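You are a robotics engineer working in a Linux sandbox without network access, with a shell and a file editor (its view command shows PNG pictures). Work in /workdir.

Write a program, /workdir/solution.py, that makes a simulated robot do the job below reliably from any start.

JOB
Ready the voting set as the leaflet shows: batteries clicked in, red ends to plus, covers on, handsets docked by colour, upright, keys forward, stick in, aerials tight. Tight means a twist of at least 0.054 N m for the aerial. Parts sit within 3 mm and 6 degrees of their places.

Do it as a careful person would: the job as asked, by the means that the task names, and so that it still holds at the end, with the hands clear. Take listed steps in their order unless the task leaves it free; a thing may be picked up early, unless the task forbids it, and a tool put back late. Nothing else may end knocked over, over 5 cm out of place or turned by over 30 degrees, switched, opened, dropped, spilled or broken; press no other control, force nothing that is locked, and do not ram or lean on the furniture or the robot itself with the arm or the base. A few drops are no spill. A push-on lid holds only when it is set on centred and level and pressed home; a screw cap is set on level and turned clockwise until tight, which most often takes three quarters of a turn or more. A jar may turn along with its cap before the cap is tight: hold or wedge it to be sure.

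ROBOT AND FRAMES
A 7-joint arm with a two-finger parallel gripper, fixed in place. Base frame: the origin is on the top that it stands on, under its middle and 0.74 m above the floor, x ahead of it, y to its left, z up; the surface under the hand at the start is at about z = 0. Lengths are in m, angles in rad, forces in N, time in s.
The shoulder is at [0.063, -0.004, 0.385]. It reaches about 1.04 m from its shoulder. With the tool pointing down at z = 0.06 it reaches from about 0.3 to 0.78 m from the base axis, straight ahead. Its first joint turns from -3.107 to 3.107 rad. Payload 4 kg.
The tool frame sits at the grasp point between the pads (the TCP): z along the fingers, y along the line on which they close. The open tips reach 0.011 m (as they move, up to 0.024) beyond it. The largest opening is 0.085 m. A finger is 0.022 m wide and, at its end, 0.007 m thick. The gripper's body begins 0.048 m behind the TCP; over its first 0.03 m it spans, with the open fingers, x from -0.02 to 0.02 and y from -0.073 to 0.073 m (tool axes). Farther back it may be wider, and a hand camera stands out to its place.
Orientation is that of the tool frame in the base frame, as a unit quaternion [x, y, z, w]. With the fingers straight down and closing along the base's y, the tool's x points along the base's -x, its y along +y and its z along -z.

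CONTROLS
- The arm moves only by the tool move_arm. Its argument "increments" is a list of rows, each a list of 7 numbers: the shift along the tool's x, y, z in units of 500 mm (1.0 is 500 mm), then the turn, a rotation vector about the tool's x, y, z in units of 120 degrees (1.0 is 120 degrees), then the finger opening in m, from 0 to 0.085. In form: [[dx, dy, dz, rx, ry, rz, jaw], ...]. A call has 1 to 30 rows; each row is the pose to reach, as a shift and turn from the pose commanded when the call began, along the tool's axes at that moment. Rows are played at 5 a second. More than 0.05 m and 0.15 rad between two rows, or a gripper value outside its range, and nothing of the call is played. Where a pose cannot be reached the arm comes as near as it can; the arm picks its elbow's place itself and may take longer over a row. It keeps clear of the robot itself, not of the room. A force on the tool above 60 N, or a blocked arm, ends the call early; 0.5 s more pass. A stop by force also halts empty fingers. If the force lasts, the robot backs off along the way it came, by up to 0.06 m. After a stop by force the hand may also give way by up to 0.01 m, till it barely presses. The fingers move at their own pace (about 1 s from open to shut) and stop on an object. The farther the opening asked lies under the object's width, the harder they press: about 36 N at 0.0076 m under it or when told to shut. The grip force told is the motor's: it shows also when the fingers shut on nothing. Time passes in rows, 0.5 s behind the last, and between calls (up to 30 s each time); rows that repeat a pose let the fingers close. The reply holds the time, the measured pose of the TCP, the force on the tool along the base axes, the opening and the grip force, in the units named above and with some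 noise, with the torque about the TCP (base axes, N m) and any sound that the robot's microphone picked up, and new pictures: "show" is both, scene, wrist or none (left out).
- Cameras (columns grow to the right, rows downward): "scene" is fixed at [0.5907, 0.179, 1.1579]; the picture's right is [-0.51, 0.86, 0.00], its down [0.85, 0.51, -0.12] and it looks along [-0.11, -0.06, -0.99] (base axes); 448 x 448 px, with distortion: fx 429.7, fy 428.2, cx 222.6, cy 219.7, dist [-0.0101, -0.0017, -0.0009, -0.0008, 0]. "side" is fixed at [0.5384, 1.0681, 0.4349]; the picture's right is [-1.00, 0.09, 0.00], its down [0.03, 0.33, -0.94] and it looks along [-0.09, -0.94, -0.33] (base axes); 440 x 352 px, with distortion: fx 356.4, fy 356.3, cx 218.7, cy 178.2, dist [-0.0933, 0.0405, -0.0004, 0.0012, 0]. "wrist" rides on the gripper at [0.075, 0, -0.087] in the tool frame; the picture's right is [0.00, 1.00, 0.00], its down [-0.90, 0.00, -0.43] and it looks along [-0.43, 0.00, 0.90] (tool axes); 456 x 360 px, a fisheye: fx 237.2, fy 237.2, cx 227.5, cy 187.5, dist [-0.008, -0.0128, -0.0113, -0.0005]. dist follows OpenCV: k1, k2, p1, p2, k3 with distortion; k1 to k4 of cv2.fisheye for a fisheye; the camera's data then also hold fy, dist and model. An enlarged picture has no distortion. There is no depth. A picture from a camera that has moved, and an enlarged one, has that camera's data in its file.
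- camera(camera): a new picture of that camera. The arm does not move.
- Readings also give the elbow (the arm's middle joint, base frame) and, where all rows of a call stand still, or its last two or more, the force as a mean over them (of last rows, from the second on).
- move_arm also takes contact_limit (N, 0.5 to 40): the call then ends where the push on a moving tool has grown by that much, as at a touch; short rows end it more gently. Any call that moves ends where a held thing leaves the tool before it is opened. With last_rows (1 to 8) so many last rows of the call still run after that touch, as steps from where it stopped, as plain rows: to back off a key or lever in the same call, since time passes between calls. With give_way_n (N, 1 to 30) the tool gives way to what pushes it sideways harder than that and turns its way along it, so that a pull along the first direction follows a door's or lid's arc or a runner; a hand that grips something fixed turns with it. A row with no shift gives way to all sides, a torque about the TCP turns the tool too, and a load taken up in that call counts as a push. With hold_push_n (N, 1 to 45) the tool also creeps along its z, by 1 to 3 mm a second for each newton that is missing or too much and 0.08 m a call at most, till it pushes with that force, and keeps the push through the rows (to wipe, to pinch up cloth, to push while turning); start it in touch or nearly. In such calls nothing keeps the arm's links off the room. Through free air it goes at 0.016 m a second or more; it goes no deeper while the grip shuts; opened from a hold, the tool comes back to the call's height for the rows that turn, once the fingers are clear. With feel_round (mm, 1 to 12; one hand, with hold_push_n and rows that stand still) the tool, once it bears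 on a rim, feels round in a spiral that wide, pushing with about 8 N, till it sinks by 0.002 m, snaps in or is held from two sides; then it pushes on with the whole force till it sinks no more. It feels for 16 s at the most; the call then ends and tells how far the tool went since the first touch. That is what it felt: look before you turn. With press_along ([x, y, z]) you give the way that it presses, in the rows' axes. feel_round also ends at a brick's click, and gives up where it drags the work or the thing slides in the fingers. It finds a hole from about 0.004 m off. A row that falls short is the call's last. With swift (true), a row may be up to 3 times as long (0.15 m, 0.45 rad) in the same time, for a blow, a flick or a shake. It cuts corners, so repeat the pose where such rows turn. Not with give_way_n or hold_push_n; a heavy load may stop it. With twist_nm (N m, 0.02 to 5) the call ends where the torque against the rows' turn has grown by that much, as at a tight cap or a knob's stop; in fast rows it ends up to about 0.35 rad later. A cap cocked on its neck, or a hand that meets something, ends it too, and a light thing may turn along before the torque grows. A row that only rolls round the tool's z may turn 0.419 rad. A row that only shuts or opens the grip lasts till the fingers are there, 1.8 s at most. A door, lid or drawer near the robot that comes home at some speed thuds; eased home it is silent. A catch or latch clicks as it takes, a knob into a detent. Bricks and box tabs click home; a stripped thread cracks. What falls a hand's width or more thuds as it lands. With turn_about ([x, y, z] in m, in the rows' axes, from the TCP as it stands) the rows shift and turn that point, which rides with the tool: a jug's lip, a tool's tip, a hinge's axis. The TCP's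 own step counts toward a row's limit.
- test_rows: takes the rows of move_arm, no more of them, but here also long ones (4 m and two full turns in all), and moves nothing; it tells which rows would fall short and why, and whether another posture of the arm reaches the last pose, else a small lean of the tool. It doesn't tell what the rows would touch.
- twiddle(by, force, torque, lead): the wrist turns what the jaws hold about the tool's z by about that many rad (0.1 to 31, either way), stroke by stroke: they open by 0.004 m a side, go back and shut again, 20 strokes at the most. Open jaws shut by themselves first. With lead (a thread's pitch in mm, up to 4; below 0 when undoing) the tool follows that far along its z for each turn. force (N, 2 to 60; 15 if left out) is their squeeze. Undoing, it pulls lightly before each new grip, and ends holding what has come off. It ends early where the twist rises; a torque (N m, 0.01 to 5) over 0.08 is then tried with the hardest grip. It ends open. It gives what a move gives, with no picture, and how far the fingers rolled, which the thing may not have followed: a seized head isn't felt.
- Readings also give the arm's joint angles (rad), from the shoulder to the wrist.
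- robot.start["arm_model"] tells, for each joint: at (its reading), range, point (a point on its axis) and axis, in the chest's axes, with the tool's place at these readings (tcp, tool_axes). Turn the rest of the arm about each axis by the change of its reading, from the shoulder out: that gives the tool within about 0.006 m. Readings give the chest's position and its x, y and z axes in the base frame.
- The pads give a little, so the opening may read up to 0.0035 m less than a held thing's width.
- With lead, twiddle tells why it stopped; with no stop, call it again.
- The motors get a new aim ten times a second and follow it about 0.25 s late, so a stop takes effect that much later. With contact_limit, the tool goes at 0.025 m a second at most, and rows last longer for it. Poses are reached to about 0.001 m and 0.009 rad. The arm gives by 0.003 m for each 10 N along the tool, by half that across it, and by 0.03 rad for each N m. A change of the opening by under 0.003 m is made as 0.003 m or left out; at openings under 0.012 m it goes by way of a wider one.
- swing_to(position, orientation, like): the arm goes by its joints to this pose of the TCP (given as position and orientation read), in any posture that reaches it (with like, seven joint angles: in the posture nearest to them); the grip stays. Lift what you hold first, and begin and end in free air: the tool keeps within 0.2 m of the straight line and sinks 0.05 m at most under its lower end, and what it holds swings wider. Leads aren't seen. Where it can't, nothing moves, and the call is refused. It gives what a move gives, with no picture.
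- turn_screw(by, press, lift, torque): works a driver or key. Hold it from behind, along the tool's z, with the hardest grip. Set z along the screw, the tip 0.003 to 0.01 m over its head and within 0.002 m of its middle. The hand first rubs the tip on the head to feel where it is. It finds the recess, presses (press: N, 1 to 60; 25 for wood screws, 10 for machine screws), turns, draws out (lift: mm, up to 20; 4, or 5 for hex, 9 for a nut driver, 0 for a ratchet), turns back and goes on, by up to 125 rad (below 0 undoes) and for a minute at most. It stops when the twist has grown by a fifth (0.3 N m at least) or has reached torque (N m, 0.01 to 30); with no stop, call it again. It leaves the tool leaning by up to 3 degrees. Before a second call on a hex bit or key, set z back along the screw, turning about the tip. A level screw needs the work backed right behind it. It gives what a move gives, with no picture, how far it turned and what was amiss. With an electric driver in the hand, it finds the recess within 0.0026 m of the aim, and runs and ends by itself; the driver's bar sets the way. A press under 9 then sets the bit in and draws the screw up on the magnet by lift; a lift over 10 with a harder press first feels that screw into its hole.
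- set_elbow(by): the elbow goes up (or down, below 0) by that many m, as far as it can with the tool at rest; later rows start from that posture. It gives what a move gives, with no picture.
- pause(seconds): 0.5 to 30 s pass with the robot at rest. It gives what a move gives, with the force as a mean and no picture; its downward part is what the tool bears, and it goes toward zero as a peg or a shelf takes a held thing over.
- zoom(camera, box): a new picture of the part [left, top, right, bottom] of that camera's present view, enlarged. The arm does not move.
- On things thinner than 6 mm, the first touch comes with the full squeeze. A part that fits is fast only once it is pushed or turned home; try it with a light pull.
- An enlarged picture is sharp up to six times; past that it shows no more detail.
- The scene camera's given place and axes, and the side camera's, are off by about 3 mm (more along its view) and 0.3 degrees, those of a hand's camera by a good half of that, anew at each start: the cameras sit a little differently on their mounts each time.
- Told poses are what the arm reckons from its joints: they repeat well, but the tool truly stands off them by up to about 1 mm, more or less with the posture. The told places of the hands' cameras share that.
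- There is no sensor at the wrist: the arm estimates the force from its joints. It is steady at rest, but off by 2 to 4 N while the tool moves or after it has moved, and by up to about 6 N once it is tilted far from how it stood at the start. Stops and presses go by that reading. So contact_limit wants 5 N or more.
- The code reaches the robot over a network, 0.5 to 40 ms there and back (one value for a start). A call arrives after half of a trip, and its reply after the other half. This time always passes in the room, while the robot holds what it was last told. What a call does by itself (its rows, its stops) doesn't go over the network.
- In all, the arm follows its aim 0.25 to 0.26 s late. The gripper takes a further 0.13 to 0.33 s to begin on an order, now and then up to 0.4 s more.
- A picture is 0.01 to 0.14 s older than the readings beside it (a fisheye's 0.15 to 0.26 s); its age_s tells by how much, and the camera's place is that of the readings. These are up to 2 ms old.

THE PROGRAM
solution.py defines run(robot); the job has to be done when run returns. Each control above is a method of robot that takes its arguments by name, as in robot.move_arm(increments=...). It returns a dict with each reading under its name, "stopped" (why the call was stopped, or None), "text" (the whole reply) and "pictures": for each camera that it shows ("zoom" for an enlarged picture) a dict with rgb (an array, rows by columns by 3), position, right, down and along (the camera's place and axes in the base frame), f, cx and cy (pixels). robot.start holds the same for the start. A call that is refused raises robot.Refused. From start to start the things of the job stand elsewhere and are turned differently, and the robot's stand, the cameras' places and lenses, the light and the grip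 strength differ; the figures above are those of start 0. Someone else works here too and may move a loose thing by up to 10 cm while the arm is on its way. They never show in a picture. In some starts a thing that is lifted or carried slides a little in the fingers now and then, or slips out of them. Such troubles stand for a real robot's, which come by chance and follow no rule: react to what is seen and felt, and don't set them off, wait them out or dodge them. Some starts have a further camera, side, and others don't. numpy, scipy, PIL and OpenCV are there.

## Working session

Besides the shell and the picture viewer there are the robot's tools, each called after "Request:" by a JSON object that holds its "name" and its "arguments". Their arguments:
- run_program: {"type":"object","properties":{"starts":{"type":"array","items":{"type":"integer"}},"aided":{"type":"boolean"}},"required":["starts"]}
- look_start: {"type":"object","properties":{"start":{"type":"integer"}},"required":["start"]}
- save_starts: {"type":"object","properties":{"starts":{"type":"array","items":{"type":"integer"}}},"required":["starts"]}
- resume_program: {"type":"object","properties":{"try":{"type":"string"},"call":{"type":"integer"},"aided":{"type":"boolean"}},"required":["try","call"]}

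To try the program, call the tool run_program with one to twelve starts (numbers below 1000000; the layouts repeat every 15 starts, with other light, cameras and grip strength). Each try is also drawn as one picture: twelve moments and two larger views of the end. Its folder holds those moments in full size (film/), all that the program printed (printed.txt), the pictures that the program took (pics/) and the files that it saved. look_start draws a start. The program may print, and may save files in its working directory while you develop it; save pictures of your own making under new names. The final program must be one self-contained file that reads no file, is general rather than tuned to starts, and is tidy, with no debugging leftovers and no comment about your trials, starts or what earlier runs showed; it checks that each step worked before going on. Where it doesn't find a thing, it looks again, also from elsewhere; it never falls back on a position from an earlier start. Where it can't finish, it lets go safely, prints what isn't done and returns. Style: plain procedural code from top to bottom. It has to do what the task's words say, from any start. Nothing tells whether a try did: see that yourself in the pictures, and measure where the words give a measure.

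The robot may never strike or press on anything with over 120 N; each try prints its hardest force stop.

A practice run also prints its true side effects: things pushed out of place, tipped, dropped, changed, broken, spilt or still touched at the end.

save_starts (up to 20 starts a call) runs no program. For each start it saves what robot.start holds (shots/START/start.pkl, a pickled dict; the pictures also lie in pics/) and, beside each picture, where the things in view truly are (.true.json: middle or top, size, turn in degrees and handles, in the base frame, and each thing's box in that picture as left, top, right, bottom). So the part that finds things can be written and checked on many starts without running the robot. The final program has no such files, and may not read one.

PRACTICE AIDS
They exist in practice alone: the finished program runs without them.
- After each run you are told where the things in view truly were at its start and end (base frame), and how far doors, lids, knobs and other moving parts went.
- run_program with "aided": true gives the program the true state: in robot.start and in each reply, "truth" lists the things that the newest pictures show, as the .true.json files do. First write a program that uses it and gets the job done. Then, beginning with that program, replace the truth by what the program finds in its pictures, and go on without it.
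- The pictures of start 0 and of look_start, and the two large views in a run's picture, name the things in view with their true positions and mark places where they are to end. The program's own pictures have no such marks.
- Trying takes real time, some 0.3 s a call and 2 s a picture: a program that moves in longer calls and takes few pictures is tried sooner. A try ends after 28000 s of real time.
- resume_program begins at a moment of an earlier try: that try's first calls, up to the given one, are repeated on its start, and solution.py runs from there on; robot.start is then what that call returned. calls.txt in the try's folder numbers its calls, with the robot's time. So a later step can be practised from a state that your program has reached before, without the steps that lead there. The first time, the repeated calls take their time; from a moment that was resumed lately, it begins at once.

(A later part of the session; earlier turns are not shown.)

Request:
{"name": "run_program", "arguments": {"starts": [161,162,163,164,165,166,167,168,169,170,171,172]}}

```text
start 161: the program ran to its end; ended at 1777 s after 1287 calls; force stops 0; side effects: none; picture: runs/059_start161/film.png
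truly, at the start (base frame, m): voting dock middle [0.513, 0.015, 0.027], turned -144.0 degrees; blue voting handset middle [0.341, 0.106, 0.012], turned 122.0 degrees; green voting handset middle [0.229, -0.002, 0.012], turned -124.0 degrees; orange voting handset middle [0.391, 0.317, 0.012], turned -71.0 degrees; battery middle [0.466, 0.229, 0.007], turned 37.0 degrees; battery middle [0.482, 0.176, 0.007], turned -102.0 degrees; blue battery cover middle [0.782, 0.361, 0.006], turned 90.0 degrees; battery middle [0.752, 0.174, 0.007], turned 28.0 degrees; battery middle [0.565, 0.459, 0.007], turned 34.0 degrees; green battery cover middle [0.616, 0.196, 0.006], turned -45.0 degrees; battery middle [0.805, 0.15, 0.007], turned 35.0 degrees; battery middle [0.513, 0.35, 0.007], turned 136.0 degrees; orange battery cover middle [0.695, 0.244, 0.006], turned -114.0 degrees; aerial middle [0.364, -0.109, 0.05], turned -103.0 degrees; aerial middle [0.342, -0.206, 0.05], turned -103.0 degrees; receiver stick middle [0.353, -0.157, 0.035], turned -103.0 degrees
truly, at the end (base frame, m): voting dock middle [0.513, 0.015, 0.027], turned -144.0 degrees; blue voting handset middle [0.569, 0.074, 0.083], turned -54.0 degrees; green voting handset middle [0.503, 0.027, 0.083], turned -55.0 degrees; orange voting handset middle [0.439, -0.019, 0.083], turned -54.0 degrees; battery middle [0.446, -0.014, 0.086], turned -144.0 degrees; battery middle [0.496, 0.021, 0.086], turned 35.0 degrees; blue battery cover middle [0.573, 0.069, 0.086], turned -55.0 degrees; battery middle [0.577, 0.079, 0.086], turned -144.0 degrees; battery middle [0.511, 0.032, 0.086], turned -142.0 degrees; green battery cover middle [0.507, 0.022, 0.086], turned 44.0 degrees; battery middle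 [0.562, 0.068, 0.086], turned -143.0 degrees; battery middle [0.432, -0.024, 0.086], turned 36.0 degrees; orange battery cover middle [0.442, -0.024, 0.086], turned -117.0 degrees; aerial middle [0.632, 0.049, 0.091], turned -97.0 degrees; aerial middle [0.442, -0.087, 0.091], turned -99.0 degrees; receiver stick middle [0.504, -0.041, 0.058], turned 36.0 degrees
batteries in the green handset: the battery 6 slipped out of the fingers
batteries in the blue handset: the battery 4 slipped out of the fingers
the stick: the stick did not click in
the stick: the stick lies where the hand cannot get at it
the stick: the stick lies where the hand cannot get at it
the stick: the stick did not come to rest as planned
The voting set is ready.

start 162: the program ran to its end; ended at 1564 s after 1119 calls; force stops 0; side effects: none; picture: runs/059_start162/film.png
truly, at the start (base frame, m): voting dock middle [0.443, -0.006, 0.027], turned -135.0 degrees; blue voting handset middle [0.349, 0.077, 0.012], turned -138.0 degrees; green voting handset middle [0.195, 0.046, 0.012], turned -147.0 degrees; orange voting handset middle [0.399, 0.28, 0.012], turned -165.0 degrees; battery middle [0.667, 0.077, 0.007], turned -30.0 degrees; battery middle [0.582, 0.458, 0.007], turned 46.0 degrees; blue battery cover middle [0.777, 0.407, 0.006], turned -102.0 degrees; battery middle [0.836, 0.181, 0.007], turned 166.0 degrees; battery middle [0.609, 0.241, 0.007], turned 46.0 degrees; green battery cover middle [0.607, 0.153, 0.006], turned -110.0 degrees; battery middle [0.478, 0.2, 0.007], turned 0.0 degrees; battery middle [0.42, 0.156, 0.007], turned 16.0 degrees; orange battery cover middle [0.715, 0.189, 0.006], turned -111.0 degrees; aerial middle [0.324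, -0.181, 0.05], turned -152.0 degrees; aerial middle [0.235, -0.228, 0.05], turned -152.0 degrees; receiver stick middle [0.28, -0.204, 0.035], turned -152.0 degrees
truly, at the end (base frame, m): voting dock middle [0.443, -0.007, 0.027], turned -136.0 degrees; blue voting handset middle [0.489, 0.06, 0.083], turned -46.0 degrees; green voting handset middle [0.432, 0.004, 0.083], turned -46.0 degrees; orange voting handset middle [0.375, -0.051, 0.083], turned -46.0 degrees; battery middle [0.439, 0.01, 0.086], turned 44.0 degrees; battery middle [0.426, -0.002, 0.086], turned 44.0 degrees; blue battery cover middle [0.494, 0.056, 0.086], turned -135.0 degrees; battery middle [0.496, 0.066, 0.086], turned 44.0 degrees; battery middle [0.382, -0.046, 0.086], turned 44.0 degrees; green battery cover middle [0.437, 0.0, 0.086], turned -37.0 degrees; battery middle [0.369, -0.058, 0.086], turned 44.0 degrees; battery middle [0.483, 0.053, 0.086], turned 45.0 degrees; orange battery cover middle [0.38, -0.056, 0.086], turned -65.0 degrees; aerial middle [0.389, -0.119, 0.091], turned -136.0 degrees; aerial middle [0.556, 0.045, 0.091], turned -134.0 degrees; receiver stick middle [0.442, -0.064, 0.058], turned -136.0 degrees
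batteries in the orange handset: the battery 3 slipped out of the fingers
batteries in the orange handset: the battery 5 was not between the fingers
the blue cover: the blue cover slipped out of the fingers
The voting set is ready.

start 163: the program ran to its end; ended at 1437 s after 1062 calls; force stops 0; side effects: none; picture: runs/059_start163/film.png
truly, at the start (base frame, m): voting dock middle [0.399, -0.008, 0.027], turned -150.0 degrees; blue voting handset middle [0.31, 0.113, 0.012], turned -133.0 degrees; green voting handset middle [0.17, 0.138, 0.012], turned -168.0 degrees; orange voting handset middle [0.344, 0.262, 0.012], turned -124.0 degrees; battery middle [0.792, 0.236, 0.007], turned 143.0 degrees; battery middle [0.29, 0.378, 0.007], turned -164.0 degrees; blue battery cover middle [0.686, 0.462, 0.006], turned 157.0 degrees; battery middle [0.478, 0.426, 0.007], turned -88.0 degrees; battery middle [0.699, 0.091, 0.007], turned -159.0 degrees; green battery cover middle [0.535, 0.182, 0.006], turned -94.0 degrees; battery middle [0.723, 0.17, 0.007], turned 41.0 degrees; battery middle [0.263, 0.182, 0.007], turned 150.0 degrees; orange battery cover middle [0.621, 0.126, 0.006], turned -150.0 degrees; aerial middle [0.27, -0.168, 0.05], turned -165.0 degrees; aerial middle [0.173, -0.194, 0.05], turned -165.0 degrees; receiver stick middle [0.221, -0.181, 0.035], turned -165.0 degrees
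truly, at the end (base frame, m): voting dock middle [0.399, -0.008, 0.027], turned -150.0 degrees; blue voting handset middle [0.459, 0.046, 0.083], turned -61.0 degrees; green voting handset middle [0.39, 0.006, 0.083], turned -60.0 degrees; orange voting handset middle [0.322, -0.034, 0.083], turned -60.0 degrees; battery middle [0.467, 0.05, 0.086], turned 30.0 degrees; battery middle [0.314, -0.039, 0.086], turned 29.0 degrees; blue battery cover middle [0.462, 0.041, 0.086], turned -151.0 degrees; battery middle [0.398, 0.01, 0.086], turned 29.0 degrees; battery middle [0.452, 0.041, 0.086], turned 30.0 degrees; green battery cover middle [0.393, 0.001, 0.086], turned -142.0 degrees; battery middle [0.383, 0.001, 0.086], turned 28.0 degrees; battery middle [0.33, -0.03, 0.086], turned -24.0 degrees; orange battery cover middle [0.325, -0.039, 0.086], turned -61.0 degrees; aerial middle [0.318, -0.103, 0.091], turned -147.0 degrees; aerial middle [0.521, 0.015, 0.091], turned -102.0 degrees; receiver stick middle [0.384, -0.062, 0.058], turned -150.0 degrees
The voting set is ready.

start 164: the program ran to its end; ended at 1414 s after 1021 calls; force stops 0; side effects: none; picture: runs/059_start164/film.png
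truly, at the start (base frame, m): voting dock middle [0.384, -0.075, 0.027], turned -134.0 degrees; blue voting handset middle [0.21, 0.012, 0.012], turned 124.0 degrees; green voting handset middle [0.129, -0.153, 0.012], turned -111.0 degrees; orange voting handset middle [0.326, 0.179, 0.012], turned -55.0 degrees; battery middle [0.656, 0.323, 0.007], turned -11.0 degrees; battery middle [0.69, 0.022, 0.007], turned -74.0 degrees; blue battery cover middle [0.838, 0.204, 0.006], turned -168.0 degrees; battery middle [0.419, 0.372, 0.007], turned 34.0 degrees; battery middle [0.533, 0.021, 0.007], turned -54.0 degrees; green battery cover middle [0.606, 0.073, 0.006], turned -145.0 degrees; battery middle [0.502, 0.359, 0.007], turned -161.0 degrees; battery middle [0.489, 0.442, 0.007], turned 12.0 degrees; orange battery cover middle [0.639, 0.199, 0.006], turned -68.0 degrees; aerial middle [0.291, -0.25, 0.05], turned -169.0 degrees; aerial middle [0.193, -0.27, 0.05], turned -169.0 degrees; receiver stick middle [0.242, -0.26, 0.035], turned -169.0 degrees
truly, at the end (base frame, m): voting dock middle [0.384, -0.075, 0.027], turned -134.0 degrees; blue voting handset middle [0.429, -0.007, 0.083], turned -45.0 degrees; green voting handset middle [0.373, -0.064, 0.083], turned -45.0 degrees; orange voting handset middle [0.318, -0.121, 0.083], turned -44.0 degrees; battery middle [0.38, -0.058, 0.086], turned 46.0 degrees; battery middle [0.423, -0.014, 0.086], turned 46.0 degrees; blue battery cover middle [0.433, -0.011, 0.086], turned 4.0 degrees; battery middle [0.312, -0.128, 0.086], turned -130.0 degrees; battery middle [0.435, -0.001, 0.086], turned -134.0 degrees; green battery cover middle [0.377, -0.069, 0.086], turned 132.0 degrees; battery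 middle [0.325, -0.115, 0.086], turned 45.0 degrees; battery middle [0.367, -0.071, 0.086], turned 46.0 degrees; orange battery cover middle [0.322, -0.126, 0.086], turned -45.0 degrees; aerial middle [0.333, -0.188, 0.091], turned -132.0 degrees; aerial middle [0.496, -0.02, 0.091], turned -88.0 degrees; receiver stick middle [0.385, -0.132, 0.058], turned -134.0 degrees
The voting set is ready.

start 165: the program ran to its end; ended at 1573 s after 1134 calls; force stops 0; side effects: none; picture: runs/059_start165/film.png
truly, at the start (base frame, m): voting dock middle [0.385, -0.044, 0.027], turned -134.0 degrees; blue voting handset middle [0.234, 0.08, 0.012], turned 129.0 degrees; green voting handset middle [0.123, -0.135, 0.012], turned -114.0 degrees; orange voting handset middle [0.316, 0.168, 0.012], turned 9.0 degrees; battery middle [0.668, 0.247, 0.007], turned -132.0 degrees; battery middle [0.626, 0.201, 0.007], turned 114.0 degrees; blue battery cover middle [0.815, 0.184, 0.006], turned -168.0 degrees; battery middle [0.557, 0.448, 0.007], turned -89.0 degrees; battery middle [0.425, 0.394, 0.007], turned 67.0 degrees; green battery cover middle [0.536, 0.13, 0.006], turned -140.0 degrees; battery middle [0.53, -0.037, 0.007], turned -110.0 degrees; battery middle [0.391, 0.285, 0.007], turned 140.0 degrees; orange battery cover middle [0.612, 0.069, 0.006], turned -119.0 degrees; aerial middle [0.231, -0.161, 0.05], turned -127.0 degrees; aerial middle [0.171, -0.241, 0.05], turned -127.0 degrees; receiver stick middle [0.201, -0.201, 0.035], turned -127.0 degrees
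truly, at the end (base frame, m): voting dock middle [0.385, -0.044, 0.027], turned -134.0 degrees; blue voting handset middle [0.429, 0.024, 0.083], turned -44.0 degrees; green voting handset middle [0.374, -0.033, 0.083], turned -44.0 degrees; orange voting handset middle [0.318, -0.091, 0.083], turned -44.0 degrees; battery middle [0.435, 0.03, 0.086], turned -133.0 degrees; battery middle [0.368, -0.04, 0.086], turned -133.0 degrees; blue battery cover middle [0.433, 0.02, 0.086], turned -50.0 degrees; battery middle [0.38, -0.027, 0.086], turned -133.0 degrees; battery middle [0.325, -0.085, 0.086], turned 45.0 degrees; green battery cover middle [0.378, -0.037, 0.086], turned -139.0 degrees; battery middle [0.423, 0.017, 0.086], turned -133.0 degrees; battery middle [0.312, -0.098, 0.086], turned 35.0 degrees; orange battery cover middle [0.323, -0.095, 0.086], turned -116.0 degrees; aerial middle [0.497, 0.01, 0.091], turned -41.0 degrees; aerial middle [0.334, -0.157, 0.091], turned -87.0 degrees; receiver stick middle [0.386, -0.101, 0.058], turned -134.0 degrees
the orange cover: the orange cover was not between the fingers
The voting set is ready.

start 166: the program ran to its end; ended at 1701 s after 1234 calls; force stops 0; side effects: none; picture: runs/059_start166/film.png
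truly, at the start (base frame, m): voting dock middle [0.399, -0.06, 0.027], turned -134.0 degrees; blue voting handset middle [0.269, -0.001, 0.012], turned -154.0 degrees; green voting handset middle [0.153, -0.148, 0.012], turned -149.0 degrees; orange voting handset middle [0.387, 0.119, 0.012], turned -135.0 degrees; battery middle [0.556, 0.467, 0.007], turned -142.0 degrees; battery middle [0.454, 0.382, 0.007], turned -83.0 degrees; blue battery cover middle [0.749, 0.225, 0.006], turned -170.0 degrees; battery middle [0.314, 0.14, 0.007], turned -59.0 degrees; battery middle [0.679, 0.363, 0.007], turned -31.0 degrees; green battery cover middle [0.609, 0.044, 0.006], turned -156.0 degrees; battery middle [0.696, -0.047, 0.007], turned -13.0 degrees; battery middle [0.21, 0.076, 0.007], turned -137.0 degrees; orange battery cover middle [0.71, 0.122, 0.006], turned -117.0 degrees; aerial middle [0.253, -0.221, 0.05], turned -128.0 degrees; aerial middle [0.192, -0.3, 0.05], turned -128.0 degrees; receiver stick middle [0.223, -0.26, 0.035], turned -128.0 degrees
truly, at the end (base frame, m): voting dock middle [0.399, -0.06, 0.027], turned -134.0 degrees; blue voting handset middle [0.443, 0.009, 0.083], turned -48.0 degrees; green voting handset middle [0.387, -0.049, 0.083], turned -47.0 degrees; orange voting handset middle [0.331, -0.106, 0.083], turned -46.0 degrees; battery middle [0.394, -0.043, 0.086], turned 46.0 degrees; battery middle [0.338, -0.1, 0.086], turned 46.0 degrees; blue battery cover middle [0.447, 0.004, 0.086], turned -133.0 degrees; battery middle [0.325, -0.113, 0.086], turned 46.0 degrees; battery middle [0.382, -0.056, 0.086], turned 46.0 degrees; green battery cover middle [0.392, -0.053, 0.086], turned -69.0 degrees; battery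 middle [0.437, 0.002, 0.086], turned 45.0 degrees; battery middle [0.45, 0.015, 0.086], turned 45.0 degrees; orange battery cover middle [0.335, -0.111, 0.086], turned -46.0 degrees; aerial middle [0.51, -0.005, 0.091], turned -84.0 degrees; aerial middle [0.347, -0.173, 0.091], turned -119.0 degrees; receiver stick middle [0.4, -0.116, 0.058], turned -135.0 degrees
batteries in the green handset: the battery 3 did not click in
batteries in the blue handset: the blue handset slipped out of the fingers
batteries in the blue handset: the battery 5 slipped out of the fingers
docking the blue handset: the blue handset slipped out of the fingers
docking the blue handset: the blue handset slipped out of the fingers
docking the blue handset: the blue handset slipped out of the fingers
the right aerial: the aerial 1 slipped out of the fingers
The voting set is ready.

start 167: the program ran to its end; ended at 1425 s after 1019 calls; force stops 0; side effects: none; picture: runs/059_start167/film.png
truly, at the start (base frame, m): voting dock middle [0.488, 0.038, 0.027], turned 28.0 degrees; blue voting handset middle [0.361, 0.137, 0.012], turned -139.0 degrees; green voting handset middle [0.216, 0.164, 0.012], turned -106.0 degrees; orange voting handset middle [0.472, 0.241, 0.012], turned -141.0 degrees; battery middle [0.465, 0.362, 0.007], turned -128.0 degrees; battery middle [0.874, 0.329, 0.007], turned -164.0 degrees; blue battery cover middle [0.65, 0.304, 0.006], turned 24.0 degrees; battery middle [0.601, 0.499, 0.007], turned -92.0 degrees; battery middle [0.665, 0.144, 0.007], turned -131.0 degrees; green battery cover middle [0.599, 0.212, 0.006], turned -66.0 degrees; battery middle [0.345, 0.359, 0.007], turned 101.0 degrees; battery middle [0.29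, 0.256, 0.007], turned 75.0 degrees; orange battery cover middle [0.788, 0.218, 0.006], turned -139.0 degrees; aerial middle [0.4, -0.14, 0.05], turned -154.0 degrees; aerial middle [0.311, -0.184, 0.05], turned -154.0 degrees; receiver stick middle [0.356, -0.162, 0.035], turned -154.0 degrees
truly, at the end (base frame, m): voting dock middle [0.488, 0.038, 0.027], turned 29.0 degrees; blue voting handset middle [0.426, -0.014, 0.083], turned 119.0 degrees; green voting handset middle [0.496, 0.024, 0.083], turned 119.0 degrees; orange voting handset middle [0.566, 0.063, 0.083], turned 119.0 degrees; battery middle [0.574, 0.068, 0.086], turned -152.0 degrees; battery middle [0.418, -0.018, 0.086], turned 30.0 degrees; blue battery cover middle [0.423, -0.009, 0.086], turned -60.0 degrees; battery middle [0.434, -0.01, 0.086], turned -152.0 degrees; battery middle [0.504, 0.029, 0.086], turned -152.0 degrees; green battery cover middle [0.493, 0.03, 0.086], turned 114.0 degrees; battery middle [0.488, 0.02, 0.086], turned 32.0 degrees; battery middle [0.558, 0.059, 0.086], turned 34.0 degrees; orange battery cover middle [0.563, 0.068, 0.086], turned 122.0 degrees; aerial middle [0.57, 0.132, 0.091], turned -147.0 degrees; aerial middle [0.365, 0.019, 0.091], turned -147.0 degrees; receiver stick middle [0.504, 0.093, 0.058], turned -151.0 degrees
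batteries in the orange handset: the battery 6 was not between the fingers
The voting set is ready.

start 168: the program ran to its end; ended at 1517 s after 1096 calls; force stops 0; side effects: none; picture: runs/059_start168/film.png
truly, at the start (base frame, m): voting dock middle [0.46, -0.027, 0.027], turned 35.0 degrees; blue voting handset middle [0.286, 0.04, 0.012], turned -74.0 degrees; green voting handset middle [0.183, -0.053, 0.012], turned -132.0 degrees; orange voting handset middle [0.386, 0.139, 0.012], turned -61.0 degrees; battery middle [0.602, 0.07, 0.007], turned -54.0 degrees; battery middle [0.455, 0.403, 0.007], turned 177.0 degrees; blue battery cover middle [0.784, 0.194, 0.006], turned 87.0 degrees; battery middle [0.35, 0.274, 0.007], turned -50.0 degrees; battery middle [0.547, 0.393, 0.007], turned -178.0 degrees; green battery cover middle [0.562, 0.154, 0.006], turned -116.0 degrees; battery middle [0.428, 0.284, 0.007], turned -141.0 degrees; battery middle [0.679, 0.175, 0.007], turned -170.0 degrees; orange battery cover middle [0.734, 0.291, 0.006], turned 79.0 degrees; aerial middle [0.238, -0.186, 0.05], turned -124.0 degrees; aerial middle [0.183, -0.269, 0.05], turned -124.0 degrees; receiver stick middle [0.211, -0.228, 0.035], turned -124.0 degrees
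truly, at the end (base frame, m): voting dock middle [0.459, -0.027, 0.027], turned 35.0 degrees; blue voting handset middle [0.403, -0.086, 0.083], turned 125.0 degrees; green voting handset middle [0.468, -0.041, 0.083], turned 125.0 degrees; orange voting handset middle [0.535, 0.005, 0.083], turned 125.0 degrees; battery middle [0.396, -0.091, 0.086], turned -145.0 degrees; battery middle [0.475, -0.035, 0.086], turned -146.0 degrees; blue battery cover middle [0.4, -0.081, 0.086], turned -31.0 degrees; battery middle [0.542, 0.011, 0.086], turned -155.0 degrees; battery middle [0.41, -0.081, 0.086], turned 35.0 degrees; green battery cover middle [0.465, -0.036, 0.086], turned 135.0 degrees; battery middle [0.527, 0.001, 0.086], turned 37.0 degrees; battery middle [0.461, -0.045, 0.086], turned 36.0 degrees; orange battery cover middle [0.531, 0.01, 0.086], turned -137.0 degrees; aerial middle [0.339, -0.06, 0.091], turned -51.0 degrees; aerial middle [0.531, 0.074, 0.091], turned -5.0 degrees; receiver stick middle [0.469, 0.028, 0.058], turned 35.0 degrees
batteries in the blue handset: the battery 4 was not between the fingers
The voting set is ready.

start 169: the program ran to its end; ended at 1619 s after 1173 calls; force stops 0; side effects: none; picture: runs/059_start169/film.png
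truly, at the start (base frame, m): voting dock middle [0.67, -0.14, 0.027], turned 134.0 degrees; blue voting handset middle [0.638, -0.263, 0.012], turned -44.0 degrees; green voting handset middle [0.544, -0.407, 0.012], turned -73.0 degrees; orange voting handset middle [0.475, -0.172, 0.012], turned 84.0 degrees; battery middle [0.289, -0.13, 0.007], turned -24.0 degrees; battery middle [0.364, 0.082, 0.007], turned -159.0 degrees; blue battery cover middle [0.313, 0.182, 0.006], turned -68.0 degrees; battery middle [0.366, -0.305, 0.007], turned 141.0 degrees; battery middle [0.195, -0.189, 0.007], turned 106.0 degrees; green battery cover middle [0.481, 0.056, 0.006], turned 75.0 degrees; battery middle [0.507, -0.039, 0.007], turned 106.0 degrees; battery middle [0.386, 0.22, 0.007], turned -104.0 degrees; orange battery cover middle [0.477, 0.198, 0.006], turned -14.0 degrees; aerial middle [0.746, -0.32, 0.05], turned -45.0 degrees; aerial middle [0.817, -0.39, 0.05], turned -45.0 degrees; receiver stick middle [0.781, -0.355, 0.035], turned -45.0 degrees
truly, at the end (base frame, m): voting dock middle [0.67, -0.14, 0.027], turned 134.0 degrees; blue voting handset middle [0.737, -0.186, 0.083], turned -136.0 degrees; green voting handset middle [0.681, -0.13, 0.083], turned -138.0 degrees; orange voting handset middle [0.625, -0.072, 0.083], turned -136.0 degrees; battery middle [0.743, -0.193, 0.086], turned 137.0 degrees; battery middle [0.674, -0.123, 0.086], turned 134.0 degrees; blue battery cover middle [0.732, -0.19, 0.086], turned -140.0 degrees; battery middle [0.619, -0.066, 0.086], turned -46.0 degrees; battery middle [0.73, -0.18, 0.086], turned -47.0 degrees; green battery cover middle [0.676, -0.134, 0.086], turned 166.0 degrees; battery middle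 [0.631, -0.078, 0.086], turned 136.0 degrees; battery middle [0.687, -0.136, 0.086], turned -46.0 degrees; orange battery cover middle [0.621, -0.076, 0.086], turned 62.0 degrees; aerial middle [0.722, -0.253, 0.091], turned 2.0 degrees; aerial middle [0.558, -0.086, 0.091], turned -44.0 degrees; receiver stick middle [0.613, -0.14, 0.058], turned -46.0 degrees
batteries in the blue handset: the battery 4 slipped out of the fingers
the orange cover: the orange cover slipped out of the fingers
The voting set is ready.

start 170: the program ran to its end; ended at 1452 s after 1054 calls; force stops 0; side effects: none; picture: runs/059_start170/film.png
truly, at the start (base frame, m): voting dock middle [0.66, -0.171, 0.027], turned -52.0 degrees; blue voting handset middle [0.559, -0.303, 0.012], turned 132.0 degrees; green voting handset middle [0.667, -0.401, 0.012], turned -47.0 degrees; orange voting handset middle [0.456, -0.187, 0.012], turned -45.0 degrees; battery middle [0.29, 0.225, 0.007], turned -123.0 degrees; battery middle [0.453, 0.176, 0.007], turned -18.0 degrees; blue battery cover middle [0.304, 0.128, 0.006], turned 80.0 degrees; battery middle [0.51, 0.042, 0.007], turned -25.0 degrees; battery middle [0.272, -0.124, 0.007], turned -131.0 degrees; green battery cover middle [0.483, -0.038, 0.006], turned -106.0 degrees; battery middle [0.354, -0.204, 0.007], turned -127.0 degrees; battery middle [0.48, -0.325, 0.007], turned 50.0 degrees; orange battery cover middle [0.409, 0.091, 0.006], turned -43.0 degrees; aerial middle [0.72, -0.36, 0.05], turned -41.0 degrees; aerial middle [0.796, -0.426, 0.05], turned -41.0 degrees; receiver stick middle [0.758, -0.393, 0.035], turned -41.0 degrees
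truly, at the end (base frame, m): voting dock middle [0.634, -0.163, 0.027], turned -59.0 degrees; blue voting handset middle [0.579, -0.103, 0.083], turned 31.0 degrees; green voting handset middle [0.62, -0.171, 0.083], turned 30.0 degrees; orange voting handset middle [0.661, -0.24, 0.083], turned 31.0 degrees; battery middle [0.585, -0.11, 0.086], turned 57.0 degrees; battery middle [0.625, -0.178, 0.086], turned -59.0 degrees; blue battery cover middle [0.585, -0.1, 0.086], turned -149.0 degrees; battery middle [0.616, -0.163, 0.086], turned 121.0 degrees; battery middle [0.575, -0.095, 0.086], turned 96.0 degrees; green battery cover middle [0.626, -0.168, 0.086], turned -9.0 degrees; battery middle [0.657, -0.232, 0.086], turned -59.0 degrees; battery middle [0.666, -0.247, 0.086], turned -59.0 degrees; orange battery cover middle [0.666, -0.236, 0.086], turned -55.0 degrees; aerial middle [0.61, -0.041, 0.091], turned 33.0 degrees; aerial middle [0.73, -0.242, 0.091], turned -100.0 degrees; receiver stick middle [0.689, -0.177, 0.058], turned -59.0 degrees
The voting set is ready.

start 171: the program ran to its end; ended at 1513 s after 1080 calls; force stops 0; side effects: none; picture: runs/059_start171/film.png
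truly, at the start (base frame, m): voting dock middle [0.483, 0.014, 0.027], turned -134.0 degrees; blue voting handset middle [0.355, 0.058, 0.012], turned -143.0 degrees; green voting handset middle [0.233, 0.104, 0.012], turned -108.0 degrees; orange voting handset middle [0.449, 0.195, 0.012], turned -129.0 degrees; battery middle [0.693, 0.502, 0.007], turned 173.0 degrees; battery middle [0.67, 0.267, 0.007], turned 67.0 degrees; blue battery cover middle [0.789, 0.3, 0.006], turned -66.0 degrees; battery middle [0.336, 0.212, 0.007], turned -155.0 degrees; battery middle [0.725, 0.09, 0.007], turned 142.0 degrees; green battery cover middle [0.607, 0.185, 0.006], turned 101.0 degrees; battery middle [0.396, 0.386, 0.007], turned -93.0 degrees; battery middle [0.5, 0.347, 0.007], turned 174.0 degrees; orange battery cover middle [0.744, 0.168, 0.006], turned 45.0 degrees; aerial middle [0.314, -0.065, 0.05], turned -128.0 degrees; aerial middle [0.253, -0.144, 0.05], turned -128.0 degrees; receiver stick middle [0.283, -0.104, 0.035], turned -128.0 degrees
truly, at the end (base frame, m): voting dock middle [0.483, 0.014, 0.027], turned -134.0 degrees; blue voting handset middle [0.528, 0.083, 0.083], turned -44.0 degrees; green voting handset middle [0.471, 0.025, 0.083], turned -43.0 degrees; orange voting handset middle [0.417, -0.033, 0.083], turned -43.0 degrees; battery middle [0.534, 0.089, 0.086], turned 41.0 degrees; battery middle [0.478, 0.031, 0.086], turned -133.0 degrees; blue battery cover middle [0.532, 0.079, 0.086], turned 28.0 degrees; battery middle [0.423, -0.026, 0.086], turned -132.0 degrees; battery middle [0.522, 0.076, 0.086], turned 44.0 degrees; green battery cover middle [0.476, 0.02, 0.086], turned -135.0 degrees; battery middle [0.465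, 0.018, 0.086], turned 47.0 degrees; battery middle [0.411, -0.04, 0.086], turned 45.0 degrees; orange battery cover middle [0.421, -0.037, 0.086], turned 138.0 degrees; aerial middle [0.432, -0.1, 0.091], turned -179.0 degrees; aerial middle [0.594, 0.07, 0.091], turned -85.0 degrees; receiver stick middle [0.484, -0.042, 0.058], turned -132.0 degrees
The voting set is ready.

start 172: the program ran to its end; ended at 1531 s after 1109 calls; force stops 0; side effects: none; picture: runs/059_start172/film.png
truly, at the start (base frame, m): voting dock middle [0.475, 0.073, 0.027], turned -151.0 degrees; blue voting handset middle [0.336, 0.133, 0.012], turned -139.0 degrees; green voting handset middle [0.258, 0.171, 0.012], turned -142.0 degrees; orange voting handset middle [0.374, 0.389, 0.012], turned -32.0 degrees; battery middle [0.586, 0.506, 0.007], turned -13.0 degrees; battery middle [0.445, 0.229, 0.007], turned 19.0 degrees; blue battery cover middle [0.815, 0.375, 0.006], turned -161.0 degrees; battery middle [0.678, 0.349, 0.007], turned 30.0 degrees; battery middle [0.494, 0.281, 0.007], turned 14.0 degrees; green battery cover middle [0.621, 0.261, 0.006], turned -119.0 degrees; battery middle [0.746, 0.429, 0.007], turned 141.0 degrees; battery middle [0.479, 0.437, 0.007], turned 8.0 degrees; orange battery cover middle [0.743, 0.247, 0.006], turned 160.0 degrees; aerial middle [0.289, -0.09, 0.05], turned -119.0 degrees; aerial middle [0.241, -0.177, 0.05], turned -119.0 degrees; receiver stick middle [0.265, -0.133, 0.035], turned -119.0 degrees
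truly, at the end (base frame, m): voting dock middle [0.475, 0.074, 0.027], turned -151.0 degrees; blue voting handset middle [0.537, 0.127, 0.083], turned -62.0 degrees; green voting handset middle [0.468, 0.088, 0.083], turned -61.0 degrees; orange voting handset middle [0.398, 0.05, 0.083], turned -60.0 degrees; battery middle [0.529, 0.122, 0.086], turned 29.0 degrees; battery middle [0.46, 0.083, 0.086], turned 2.0 degrees; blue battery cover middle [0.54, 0.122, 0.086], turned -151.0 degrees; battery middle [0.476, 0.092, 0.086], turned 29.0 degrees; battery middle [0.39, 0.045, 0.086], turned 28.0 degrees; green battery cover middle [0.471, 0.082, 0.086], turned -59.0 degrees; battery middle [0.545, 0.131, 0.086], turned -151.0 degrees; battery middle [0.406, 0.054, 0.086], turned -149.0 degrees; orange battery cover middle [0.401, 0.044, 0.086], turned 110.0 degrees; aerial middle [0.394, -0.02, 0.091], turned -103.0 degrees; aerial middle [0.597, 0.095, 0.091], turned -104.0 degrees; receiver stick middle [0.46, 0.02, 0.058], turned -151.0 degrees
The voting set is ready.
```

```bash
cd /workdir/dev; d=../runs/059_start161; n=$(grep -n "take stick" $d/log.txt | head -1 | cut -d: -f1); tail -n +$n $d/log.txt | grep -v "low way\|followed" | head -95 | cut -c1-165
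```

```text
 1039.7 c911   take stick fn
 1047.7 c918    locate f067 stick d [3.0 1.4 -0.5 -0.0 0.0 -0.3] share 0.76 at [351.4 -157.1 34.5 0.0 0.0 -103.0]
 1059.1 c927    -> {pitch=0.000 offset=0.000 width=0.019 opening=0.027 cost=0.927 total=1.018}
 1059.1 c927   line_up fn dock
 1063.5 c930    regard f068 stick d [0.4 -0.9 0.1 10.9 -0.1 0.4] share 0.82 at [501.3 -40.4 123.3 4.4 -13.8 -143.8]
 1063.5 c932    locate f069 dock d [-0.5 -0.4 -0.0 -0.0 0.0 0.0] share 1.00 at [511.4 15.8 22.0 -0.0 0.0 -144.5]
 1063.5 c932    -> [502.1 -40.0 63.5 -0.0 0.0 -144.5]
 1071.5 c940   locate f070 dock d [0.1 -0.3 0.1 -0.0 -0.0 0.0] share 0.99 at [511.1 16.1 22.1 -0.0 0.0 -144.5]
 1071.5 c940   feel_in [501.8 -39.7 63.6 -0.0 0.0 -144.5] 0.0035 3 11
 1075.3 c944    press 0.0878 11
 1081.1 c952     -> 0.0922
 1089.5 c953    !! stopped in row 5: it sank and bears again, or is held from two sides; the commanded pose is now the measured o [] z 89.6 F [2.4, -0.7, 0.9] w 0.01
 1091.0 c954    press 0.0878 9
 1095.4 c960     -> 0.0891
 1095.4 c960    -> True
 1095.4 c960   press 0.0811 20 0.0020
 1100.4 c967    -> 0.0881
 1100.4 c967   let_go 0.0050
 1102.0 c968    -> stick
 1102.0 c968   press_home [0.5018, -0.0397, 0.0861] 0.0050
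 1109.1 c975    press 0.1010 47 0.0030
 1112.0 c979     -> 0.1011
 1112.9 c980    -> 0.0772
 1112.9 c980   trouble the stick did not click in
 1112.9 c980   survey
 1116.9 c986    fallen f071 stick [475.1 -101.8 20.6 19.9 -37.2 4.8] yaw -2 tilt 42 truth None 1.0s
 1116.9 c986    overview f072
 1116.9 c986    examine stick
 1135.7 c995     fallen f073 stick [466.7 -114.5 10.8 -88.6 -76.7 -131.5] yaw 142 tilt 83 truth None 1.3s
 1135.7 c995   move_aside stick
 1135.7 c995    take stick fn
 1135.7 c995    trouble the stick lies where the hand cannot get at it
 1135.7 c995   survey
 1144.7 c1001   fallen f074 stick [475.0 -102.2 20.3 20.2 -39.1 8.4] yaw 1 tilt 44 truth None 0.7s
 1144.7 c1001   overview f075
 1144.7 c1001   examine stick
 1161.1 c1009    fallen f076 stick [466.7 -114.8 10.7 -87.8 -78.8 -132.3] yaw 142 tilt 83 truth None 1.3s
 1161.1 c1009  move_aside stick
 1161.1 c1009   take stick fn
 1181.4 c1012   press 0.0295 6 0.0020
 1187.9 c1021    -> 0.0343
 1193.6 c1023   trouble the stick lies where the hand cannot get at it
 1193.6 c1023  survey
 1199.0 c1029   fallen f077 stick [485.9 -198.8 9.9 -5.2 94.6 67.0] yaw 133 tilt 88 truth None 0.8s
 1199.0 c1029   overview f078
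 1199.0 c1029   examine stick
 1213.9 c1038    fallen f079 stick [487.2 -200.7 5.5 35.1 99.7 99.4] yaw 136 tilt 88 truth None 1.4s
 1213.9 c1038  take stick fn
 1213.9 c1038  move_aside stick list
 1213.9 c1038   take stick fn
 1213.9 c1038   move_aside stick
 1213.9 c1038    take stick fn
 1222.1 c1043     locate f080 stick d [-1.5 -1.9 0.8 0.0 -0.0 0.0] share 0.81 at [490.1 -200.9 2.9 41.0 101.5 101.5]
 1230.0 c1048     -> {pitch=-0.262 offset=0.000 width=0.046 opening=0.062 cost=4.063 total=4.623}
 1230.0 c1048    set_down [330.0 -310.0 4.8 87.8 -23.5 -23.5]
 1230.0 c1048     line_up fn
 1240.2 c1054      regard f081 stick d [-0.7 0.7 -0.1 -0.1 0.0 2.8] share 0.80 at [329.5 -309.3 64.6 86.9 -26.0 -21.2]
 1240.2 c1055      -> [330.0 -310.0 4.8 87.8 -23.5 -23.5]
 1247.7 c1061     press 0.0095 3
 1249.9 c1064      -> 0.0269
 1249.9 c1064     let_go
 1251.2 c1065      -> stick
 1253.0 c1066   move_aside stick list
 1253.0 c1066    take stick fn
 1263.3 c1073     locate f082 stick d [0.8 0.4 4.5 -0.0 -0.3 -0.0] share 0.82 at [330.5 -310.8 5.2 87.7 -23.6 -23.6]
 1272.5 c1080     -> {pitch=0.995 offset=0.000 width=0.019 opening=0.035 cost=2.043 total=2.229}
 1272.5 c1080    set_down [330.0 -310.0 23.0 -0.0 -0.0 -120.0]
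 1272.5 c1080     line_up fn
 1279.5 c1084      regard f083 stick d [0.2 -3.5 -0.6 -10.5 -0.2 -0.0] share 0.43 at [326.9 -309.4 81.7 -6.5 10.9 -119.3]
 1279.5 c1085      -> [330.0 -310.0 23.0 -0.0 -0.0 -120.0]
 1286.9 c1091     press 0.0204 3
 1289.8 c1095      -> 0.0371
 1289.8 c1095     let_go
 1291.5 c1096      -> stick
 1293.3 c1097     trouble the stick did not come to rest as planned
 1293.3 c1097  survey
 1298.5 c1104   fallen f084 stick [329.2 -308.7 23.1 1.9 0.9 -127.8] yaw -128 tilt 2 truth None 0.9s
 1298.5 c1104   overview f085
 1298.5 c1104   examine stick
 1315.2 c1111    fallen f086 stick [329.2 -308.8 23.2 2.5 -1.3 -122.0] yaw -122 tilt 2 truth None 1.3s
 1315.2 c1111  take stick fn
 1320.9 c1116   locate f087 stick d [-0.1 1.0 -0.4 -0.0 -0.0 -0.8] share 0.67 at [329.3 -309.2 22.6 0.0 -0.0 -119.7]
 1332.0 c1125   -> {pitch=0.000 offset=0.000 width=0.019 opening=0.035 cost=0.138 total=0.273}
 1332.0 c1125  line_up fn dock
 1339.9 c1129   regard f088 stick d [-0.3 2.9 -0.6 -6.9 0.1 0.0] share 0.80 at [501.5 -40.0 123.4 -6.8 -2.2 35.4]
 1339.9 c1131   locate f089 dock d [0.4 -2.1 0.1 -0.0 0.0 0.1] share 1.00 at [511.2 15.4 22.1 -0.0 0.0 -144.5]
 1339.9 c1131   -> [501.9 -40.4 63.6 0.0 0.0 35.5]
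 1345.5 c1136  locate f090 dock d [-0.3 -0.5 -0.0 -0.0 -0.0 0.1] share 0.99 at [511.2 16.0 22.0 -0.0 0.0 -144.4]
 1345.5 c1136  feel_in [501.9 -39.8 63.5 0.0 0.0 35.6] 0.0035 3 11
 1351.2 c1142   press 0.0845 11
 1356.3 c1149    -> 0.0915
 1373.0 c1150   press 0.0845 9
 1376.6 c1155    -> 0.0908
 1378.0 c1156   -> False
 1378.0 c1156  line_up fn dock
```

```bash
cd /workdir/dev; d=../runs/059_start161; n=$(grep -n "take stick" $d/log.txt | head -1 | cut -d: -f1); tail -n +$n $d/log.txt | grep -v "low way\|followed" | sed -n 96,118p | cut -c1-165; cat mm.py; python3 mm.py 059_start161:67,68,83,87,88,91; grep -h "regard.* stick" ../runs/05[01789]*/log.txt | awk '{print $4,$7,$8,$9,$10,$11,$12,$14}' | tr '\n' ';'
```

```text
 1380.2 c1159   regard f091 stick d [0.2 3.0 -4.4 8.9 0.1 -0.1] share 0.91 at [499.3 -37.0 118.7 8.4 2.9 35.6]
 1380.2 c1161   locate f092 dock d [0.1 0.3 0.2 -0.0 0.0 -0.0] share 1.00 at [511.3 15.7 22.2 -0.0 0.0 -144.5]
 1380.2 c1161   -> [502.0 -40.1 63.7 0.0 0.0 35.5]
 1386.5 c1167  locate f093 dock d [0.1 0.2 0.1 -0.0 -0.0 -0.0] share 0.99 at [511.4 15.5 22.1 -0.0 0.0 -144.5]
 1386.5 c1167  feel_in [502.1 -40.3 63.6 0.0 0.0 35.5] 0.0035 4.5000 11
 1389.3 c1170   press 0.0861 11
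 1394.4 c1177    -> 0.0913
 1404.7 c1178   !! stopped in row 5: it sank and bears again, or is held from two sides; the commanded pose is now the measured o [] z 89.6 F [0.9, 0.5, 0.5] w 0.018
 1406.2 c1179   press 0.0861 9
 1412.7 c1188    -> 0.0867
 1412.7 c1188   -> True
 1412.7 c1188  press 0.0787 20 0.0020
 1416.3 c1193   !!  ['heard: snap'] z 81.4 F [0.1, 0.3, 11.4] w 0.0187
 1417.8 c1195   -> 0.0814
 1417.8 c1195  let_go 0.0050
 1419.3 c1196   -> stick
 1420.6 c1197  take aerial 1 fn
 1425.5 c1203   locate f094 aerial 1 d [-1.5 -0.1 -0.3 -0.9 1.6 -0.2] share 0.68 at [362.5 -106.8 49.2 0.7 2.0 -102.9]
 1433.6 c1209   -> {pitch=0.000 offset=0.000 width=0.011 opening=0.027 cost=0.072 total=0.146}
 1434.6 c1211  regard f095 aerial 1 d [0.7 -0.0 -0.0 1.1 -1.2 -0.0] share 0.74 at [362.7 -107.3 108.9 0.7 -0.2 -102.9]
 1434.6 c1211  line_up fn dock
 1440.8 c1215   regard f096 aerial 1 d [0.3 -0.1 0.3 0.3 -0.2 -0.0] share 0.78 at [630.6 48.6 155.9 0.0 -0.2 -99.4]
 1440.8 c1217   locate f097 dock d [-0.3 -0.2 -0.0 0.0 -0.0 0.0] share 0.74 at [511.5 15.8 22.0 -0.0 0.0 -144.5]
import sys, cv2, os, glob, numpy as np
items = [a.split(':') for a in sys.argv[1:]]
items = [(r, i) for r, ids in items for i in ids.split(',')]
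ims = [cv2.imread(glob.glob(f'/workdir/runs/{r}*')[0] + f'/f{int(i):03d}.jpg') for r, i in items]
n=len(ims); cols = 1 if n==1 else 2 if n<=4 else 3 if n<=9 else 4
size = {1:900,2:560,3:420,4:330}[cols]
rows=(n+cols-1)//cols
out=np.zeros((rows*size,cols*size,3),np.uint8)
for k,(im,(r,i)) in enumerate(zip(ims,items)):
    s=size/max(im.shape[:2]); im=cv2.resize(im,None,fx=s,fy=s,interpolation=cv2.INTER_AREA if s<1 else cv2.INTER_CUBIC)[:size,:size]
    cv2.putText(im,r[-7:]+':'+str(i),(4,18),0,0.6,(0,255,255),2)
    out[k//cols*size:k//cols*size+im.shape[0],k%cols*size:k%cols*size+im.shape[1]]=im
if os.path.exists('a.png'): os.remove('a.png')
cv2.imwrite('a.png',out)
f063 [-0.3 -0.4 -0.4 -1.3 -0.0 -0.0] 0.59;f067 [-0.1 0.1 -0.1 0.7 -0.1 -0.1] 0.95;f067 [0.8 -6.8 2.5 2.8 -0.0 0.0] 0.57;f073 [0.0 0.7 -0.1 0.3 0.0 -0.0] 0.84;f066 [-0.2 -10.4 -9.0 -0.7 0.2 -0.2] 0.54;f069 [-0.2 3.7 -1.2 8.6 -0.0 0.0] 0.49;f061 [0.2 -0.6 -0.7 0.1 0.1 -0.1] 0.86;f063 [0.6 -0.3 0.1 -1.6 -0.1 0.1] 0.86;f066 [-0.4 0.2 0.5 0.6 0.1 -0.1] 0.91;f061 [0.2 -0.0 1.1 0.0 1.2 0.1] 0.91;f063 [-0.1 0.4 0.4 -6.9 -0.0 0.0] 0.50;f062 [-0.7 -1.6 -0.1 -0.3 0.1 -0.0] 0.75;f066 [0.4 0.3 -0.2 0.8 -0.0 -0.1] 0.91;f062 [-0.1 -0.0 0.1 -0.8 -0.0 0.2] 0.78;f063 [-0.2 -0.5 -0.5 -2.1 -0.1 0.1] 0.76;f066 [0.4 4.8 2.2 -11.2 -0.0 0.0] 0.87;f069 [-0.7 -1.3 -0.5 12.6 0.0 -0.1] 0.73;f058 [-0.1 0.9 -0.5 0.4 0.1 -0.0] 0.90;f083 [-0.2 -2.0 -0.8 15.3 0.3 0.0] 0.70;f085 [0.6 1.3 0.5 0.1 -0.0 -0.1] 0.78;f092 [0.4 0.2 -1.0 0.8 0.0 0.2] 0.82;f094 [-0.2 -0.3 -0.1 -0.9 0.1 -0.1] 0.86;f064 [0.3 0.2 -0.2 1.0 -0.0 -0.0] 0.90;f069 [-0.5 0.6 -0.4 -2.7 -0.0 -0.0] 0.90;f067 [-0.1 -0.4 -1.6 1.9 -0.1 0.1] 0.85;f060 [0.2 -0.9 -0.5 2.5 -0.1 0.0] 0.94;f086 [-0.4 -0.3 -0.3 -1.0 0.0 -0.0] 0.88;f087 [-0.1 -0.4 -0.5 -1.2 0.0 0.1] 0.82;f061 [-0.9 -0.3 -1.7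 0.0 -0.2 -0.0] 0.67;f063 [-0.2 -0.4 -0.2 -0.8 0.0 -0.0] 0.88;f070 [-0.1 0.8 -0.6 -2.9 -0.1 0.1] 0.93;f062 [0.3 -0.9 -1.2 2.3 0.0 0.1] 0.85;f063 [-0.3 0.4 -0.7 1.2 -0.0 -0.0] 0.94;f060 [-0.3 0.0 0.0 -0.5 -0.0 0.1] 0.81;f063 [0.4 0.1 -0.2 1.0 -0.0 0.0] 0.87;f057 [0.6 0.3 0.4 0.0 -0.3 -0.0] 0.82;f059 [-0.4 0.1 -3.3 -12.6 0.1 0.0] 0.45;f067 [0.2 0.2 0.1 0.8 -0.2 0.0] 0.85;f074 [-0.3 0.4 -0.8 -2.7 -0.0 0.0] 0.84;f064 [-1.0 -0.5 -2.0 0.1 -0.6 0.1] 0.86;f073 [-0.7 1.1 -0.3 0.7 -0.2 -0.1] 0.86;f075 [-0.1 2.7 -1.9 -5.2 0.0 -0.0] 0.78;f084 [-0.5 0.1 -0.2 0.9 0.1 0.0] 0.85;f075 [0.3 -0.5 -0.7 3.1 -0.0 -0.0] 0.72;f059 [-0.3 1.4 0.9 0.4 0.0 -0.0] 0.78;f072 [-0.0 -0.3 0.4 -0.5 0.0 -0.0] 0.83;f086 [-0.3 1.1 -1.4 -2.0 0.2 0.2] 0.89;f038 [-0.1 0.2 0.6 0.8 -0.1 -0.1] 0.92;f068 [0.4 -0.9 0.1 10.9 -0.1 0.4] 0.82;f081 [-0.7 0.7 -0.1 -0.1 0.0 2.8] 0.80;f083 [0.2 -3.5 -0.6 -10.5 -0.2 -0.0] 0.43;f088 [-0.3 2.9 -0.6 -6.9 0.1 0.0] 0.80;f091 [0.2 3.0 -4.4 8.9 0.1 -0.1] 0.91;f074 [-0.3 0.7 -1.8 0.6 0.0 0.0] 0.88;f062 [0.0 -0.9 -1.4 2.3 -0.1 0.1] 0.69;f059 [-0.2 -0.2 -0.6 1.2 0.1 0.1] 0.72;f063 [0.0 -3.0 -1.5 5.3 0.0 0.3] 0.97;f066 [-0.3 -2.4 -1.2 -1.7 0.0 0.0] 0.95;f085 [0.3 -0.6 -1.9 -0.4 0.0 -0.0] 0.88;f065 [-0.5 -0.1 0.1 -0.9 0.1 -0.1] 0.88;f065 [0.2 -1.0 -3.4 3.5 0.0 0.1] 0.80;f069 [0.4 0.3 -0.3 0.0 -0.7 0.1] 0.84;f071 [0.4 -0.5 -0.7 -1.2 -0.0 0.0] 0.85;f059 [0.3 0.1 -0.4 0.0 0.2 0.0] 0.90;f061 [-0.2 0.3 -0.9 -0.2 -0.1 -0.0] 0.84;f063 [0.3 -0.4 -1.0 2.8 -0.0 0.0] 0.91;f066 [-0.1 -0.1 0.5 3.3 0.0 0.1] 0.70;f066 [-0.6 0.5 -0.7 -2.4 -0.0 -0.1] 0.65;
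```

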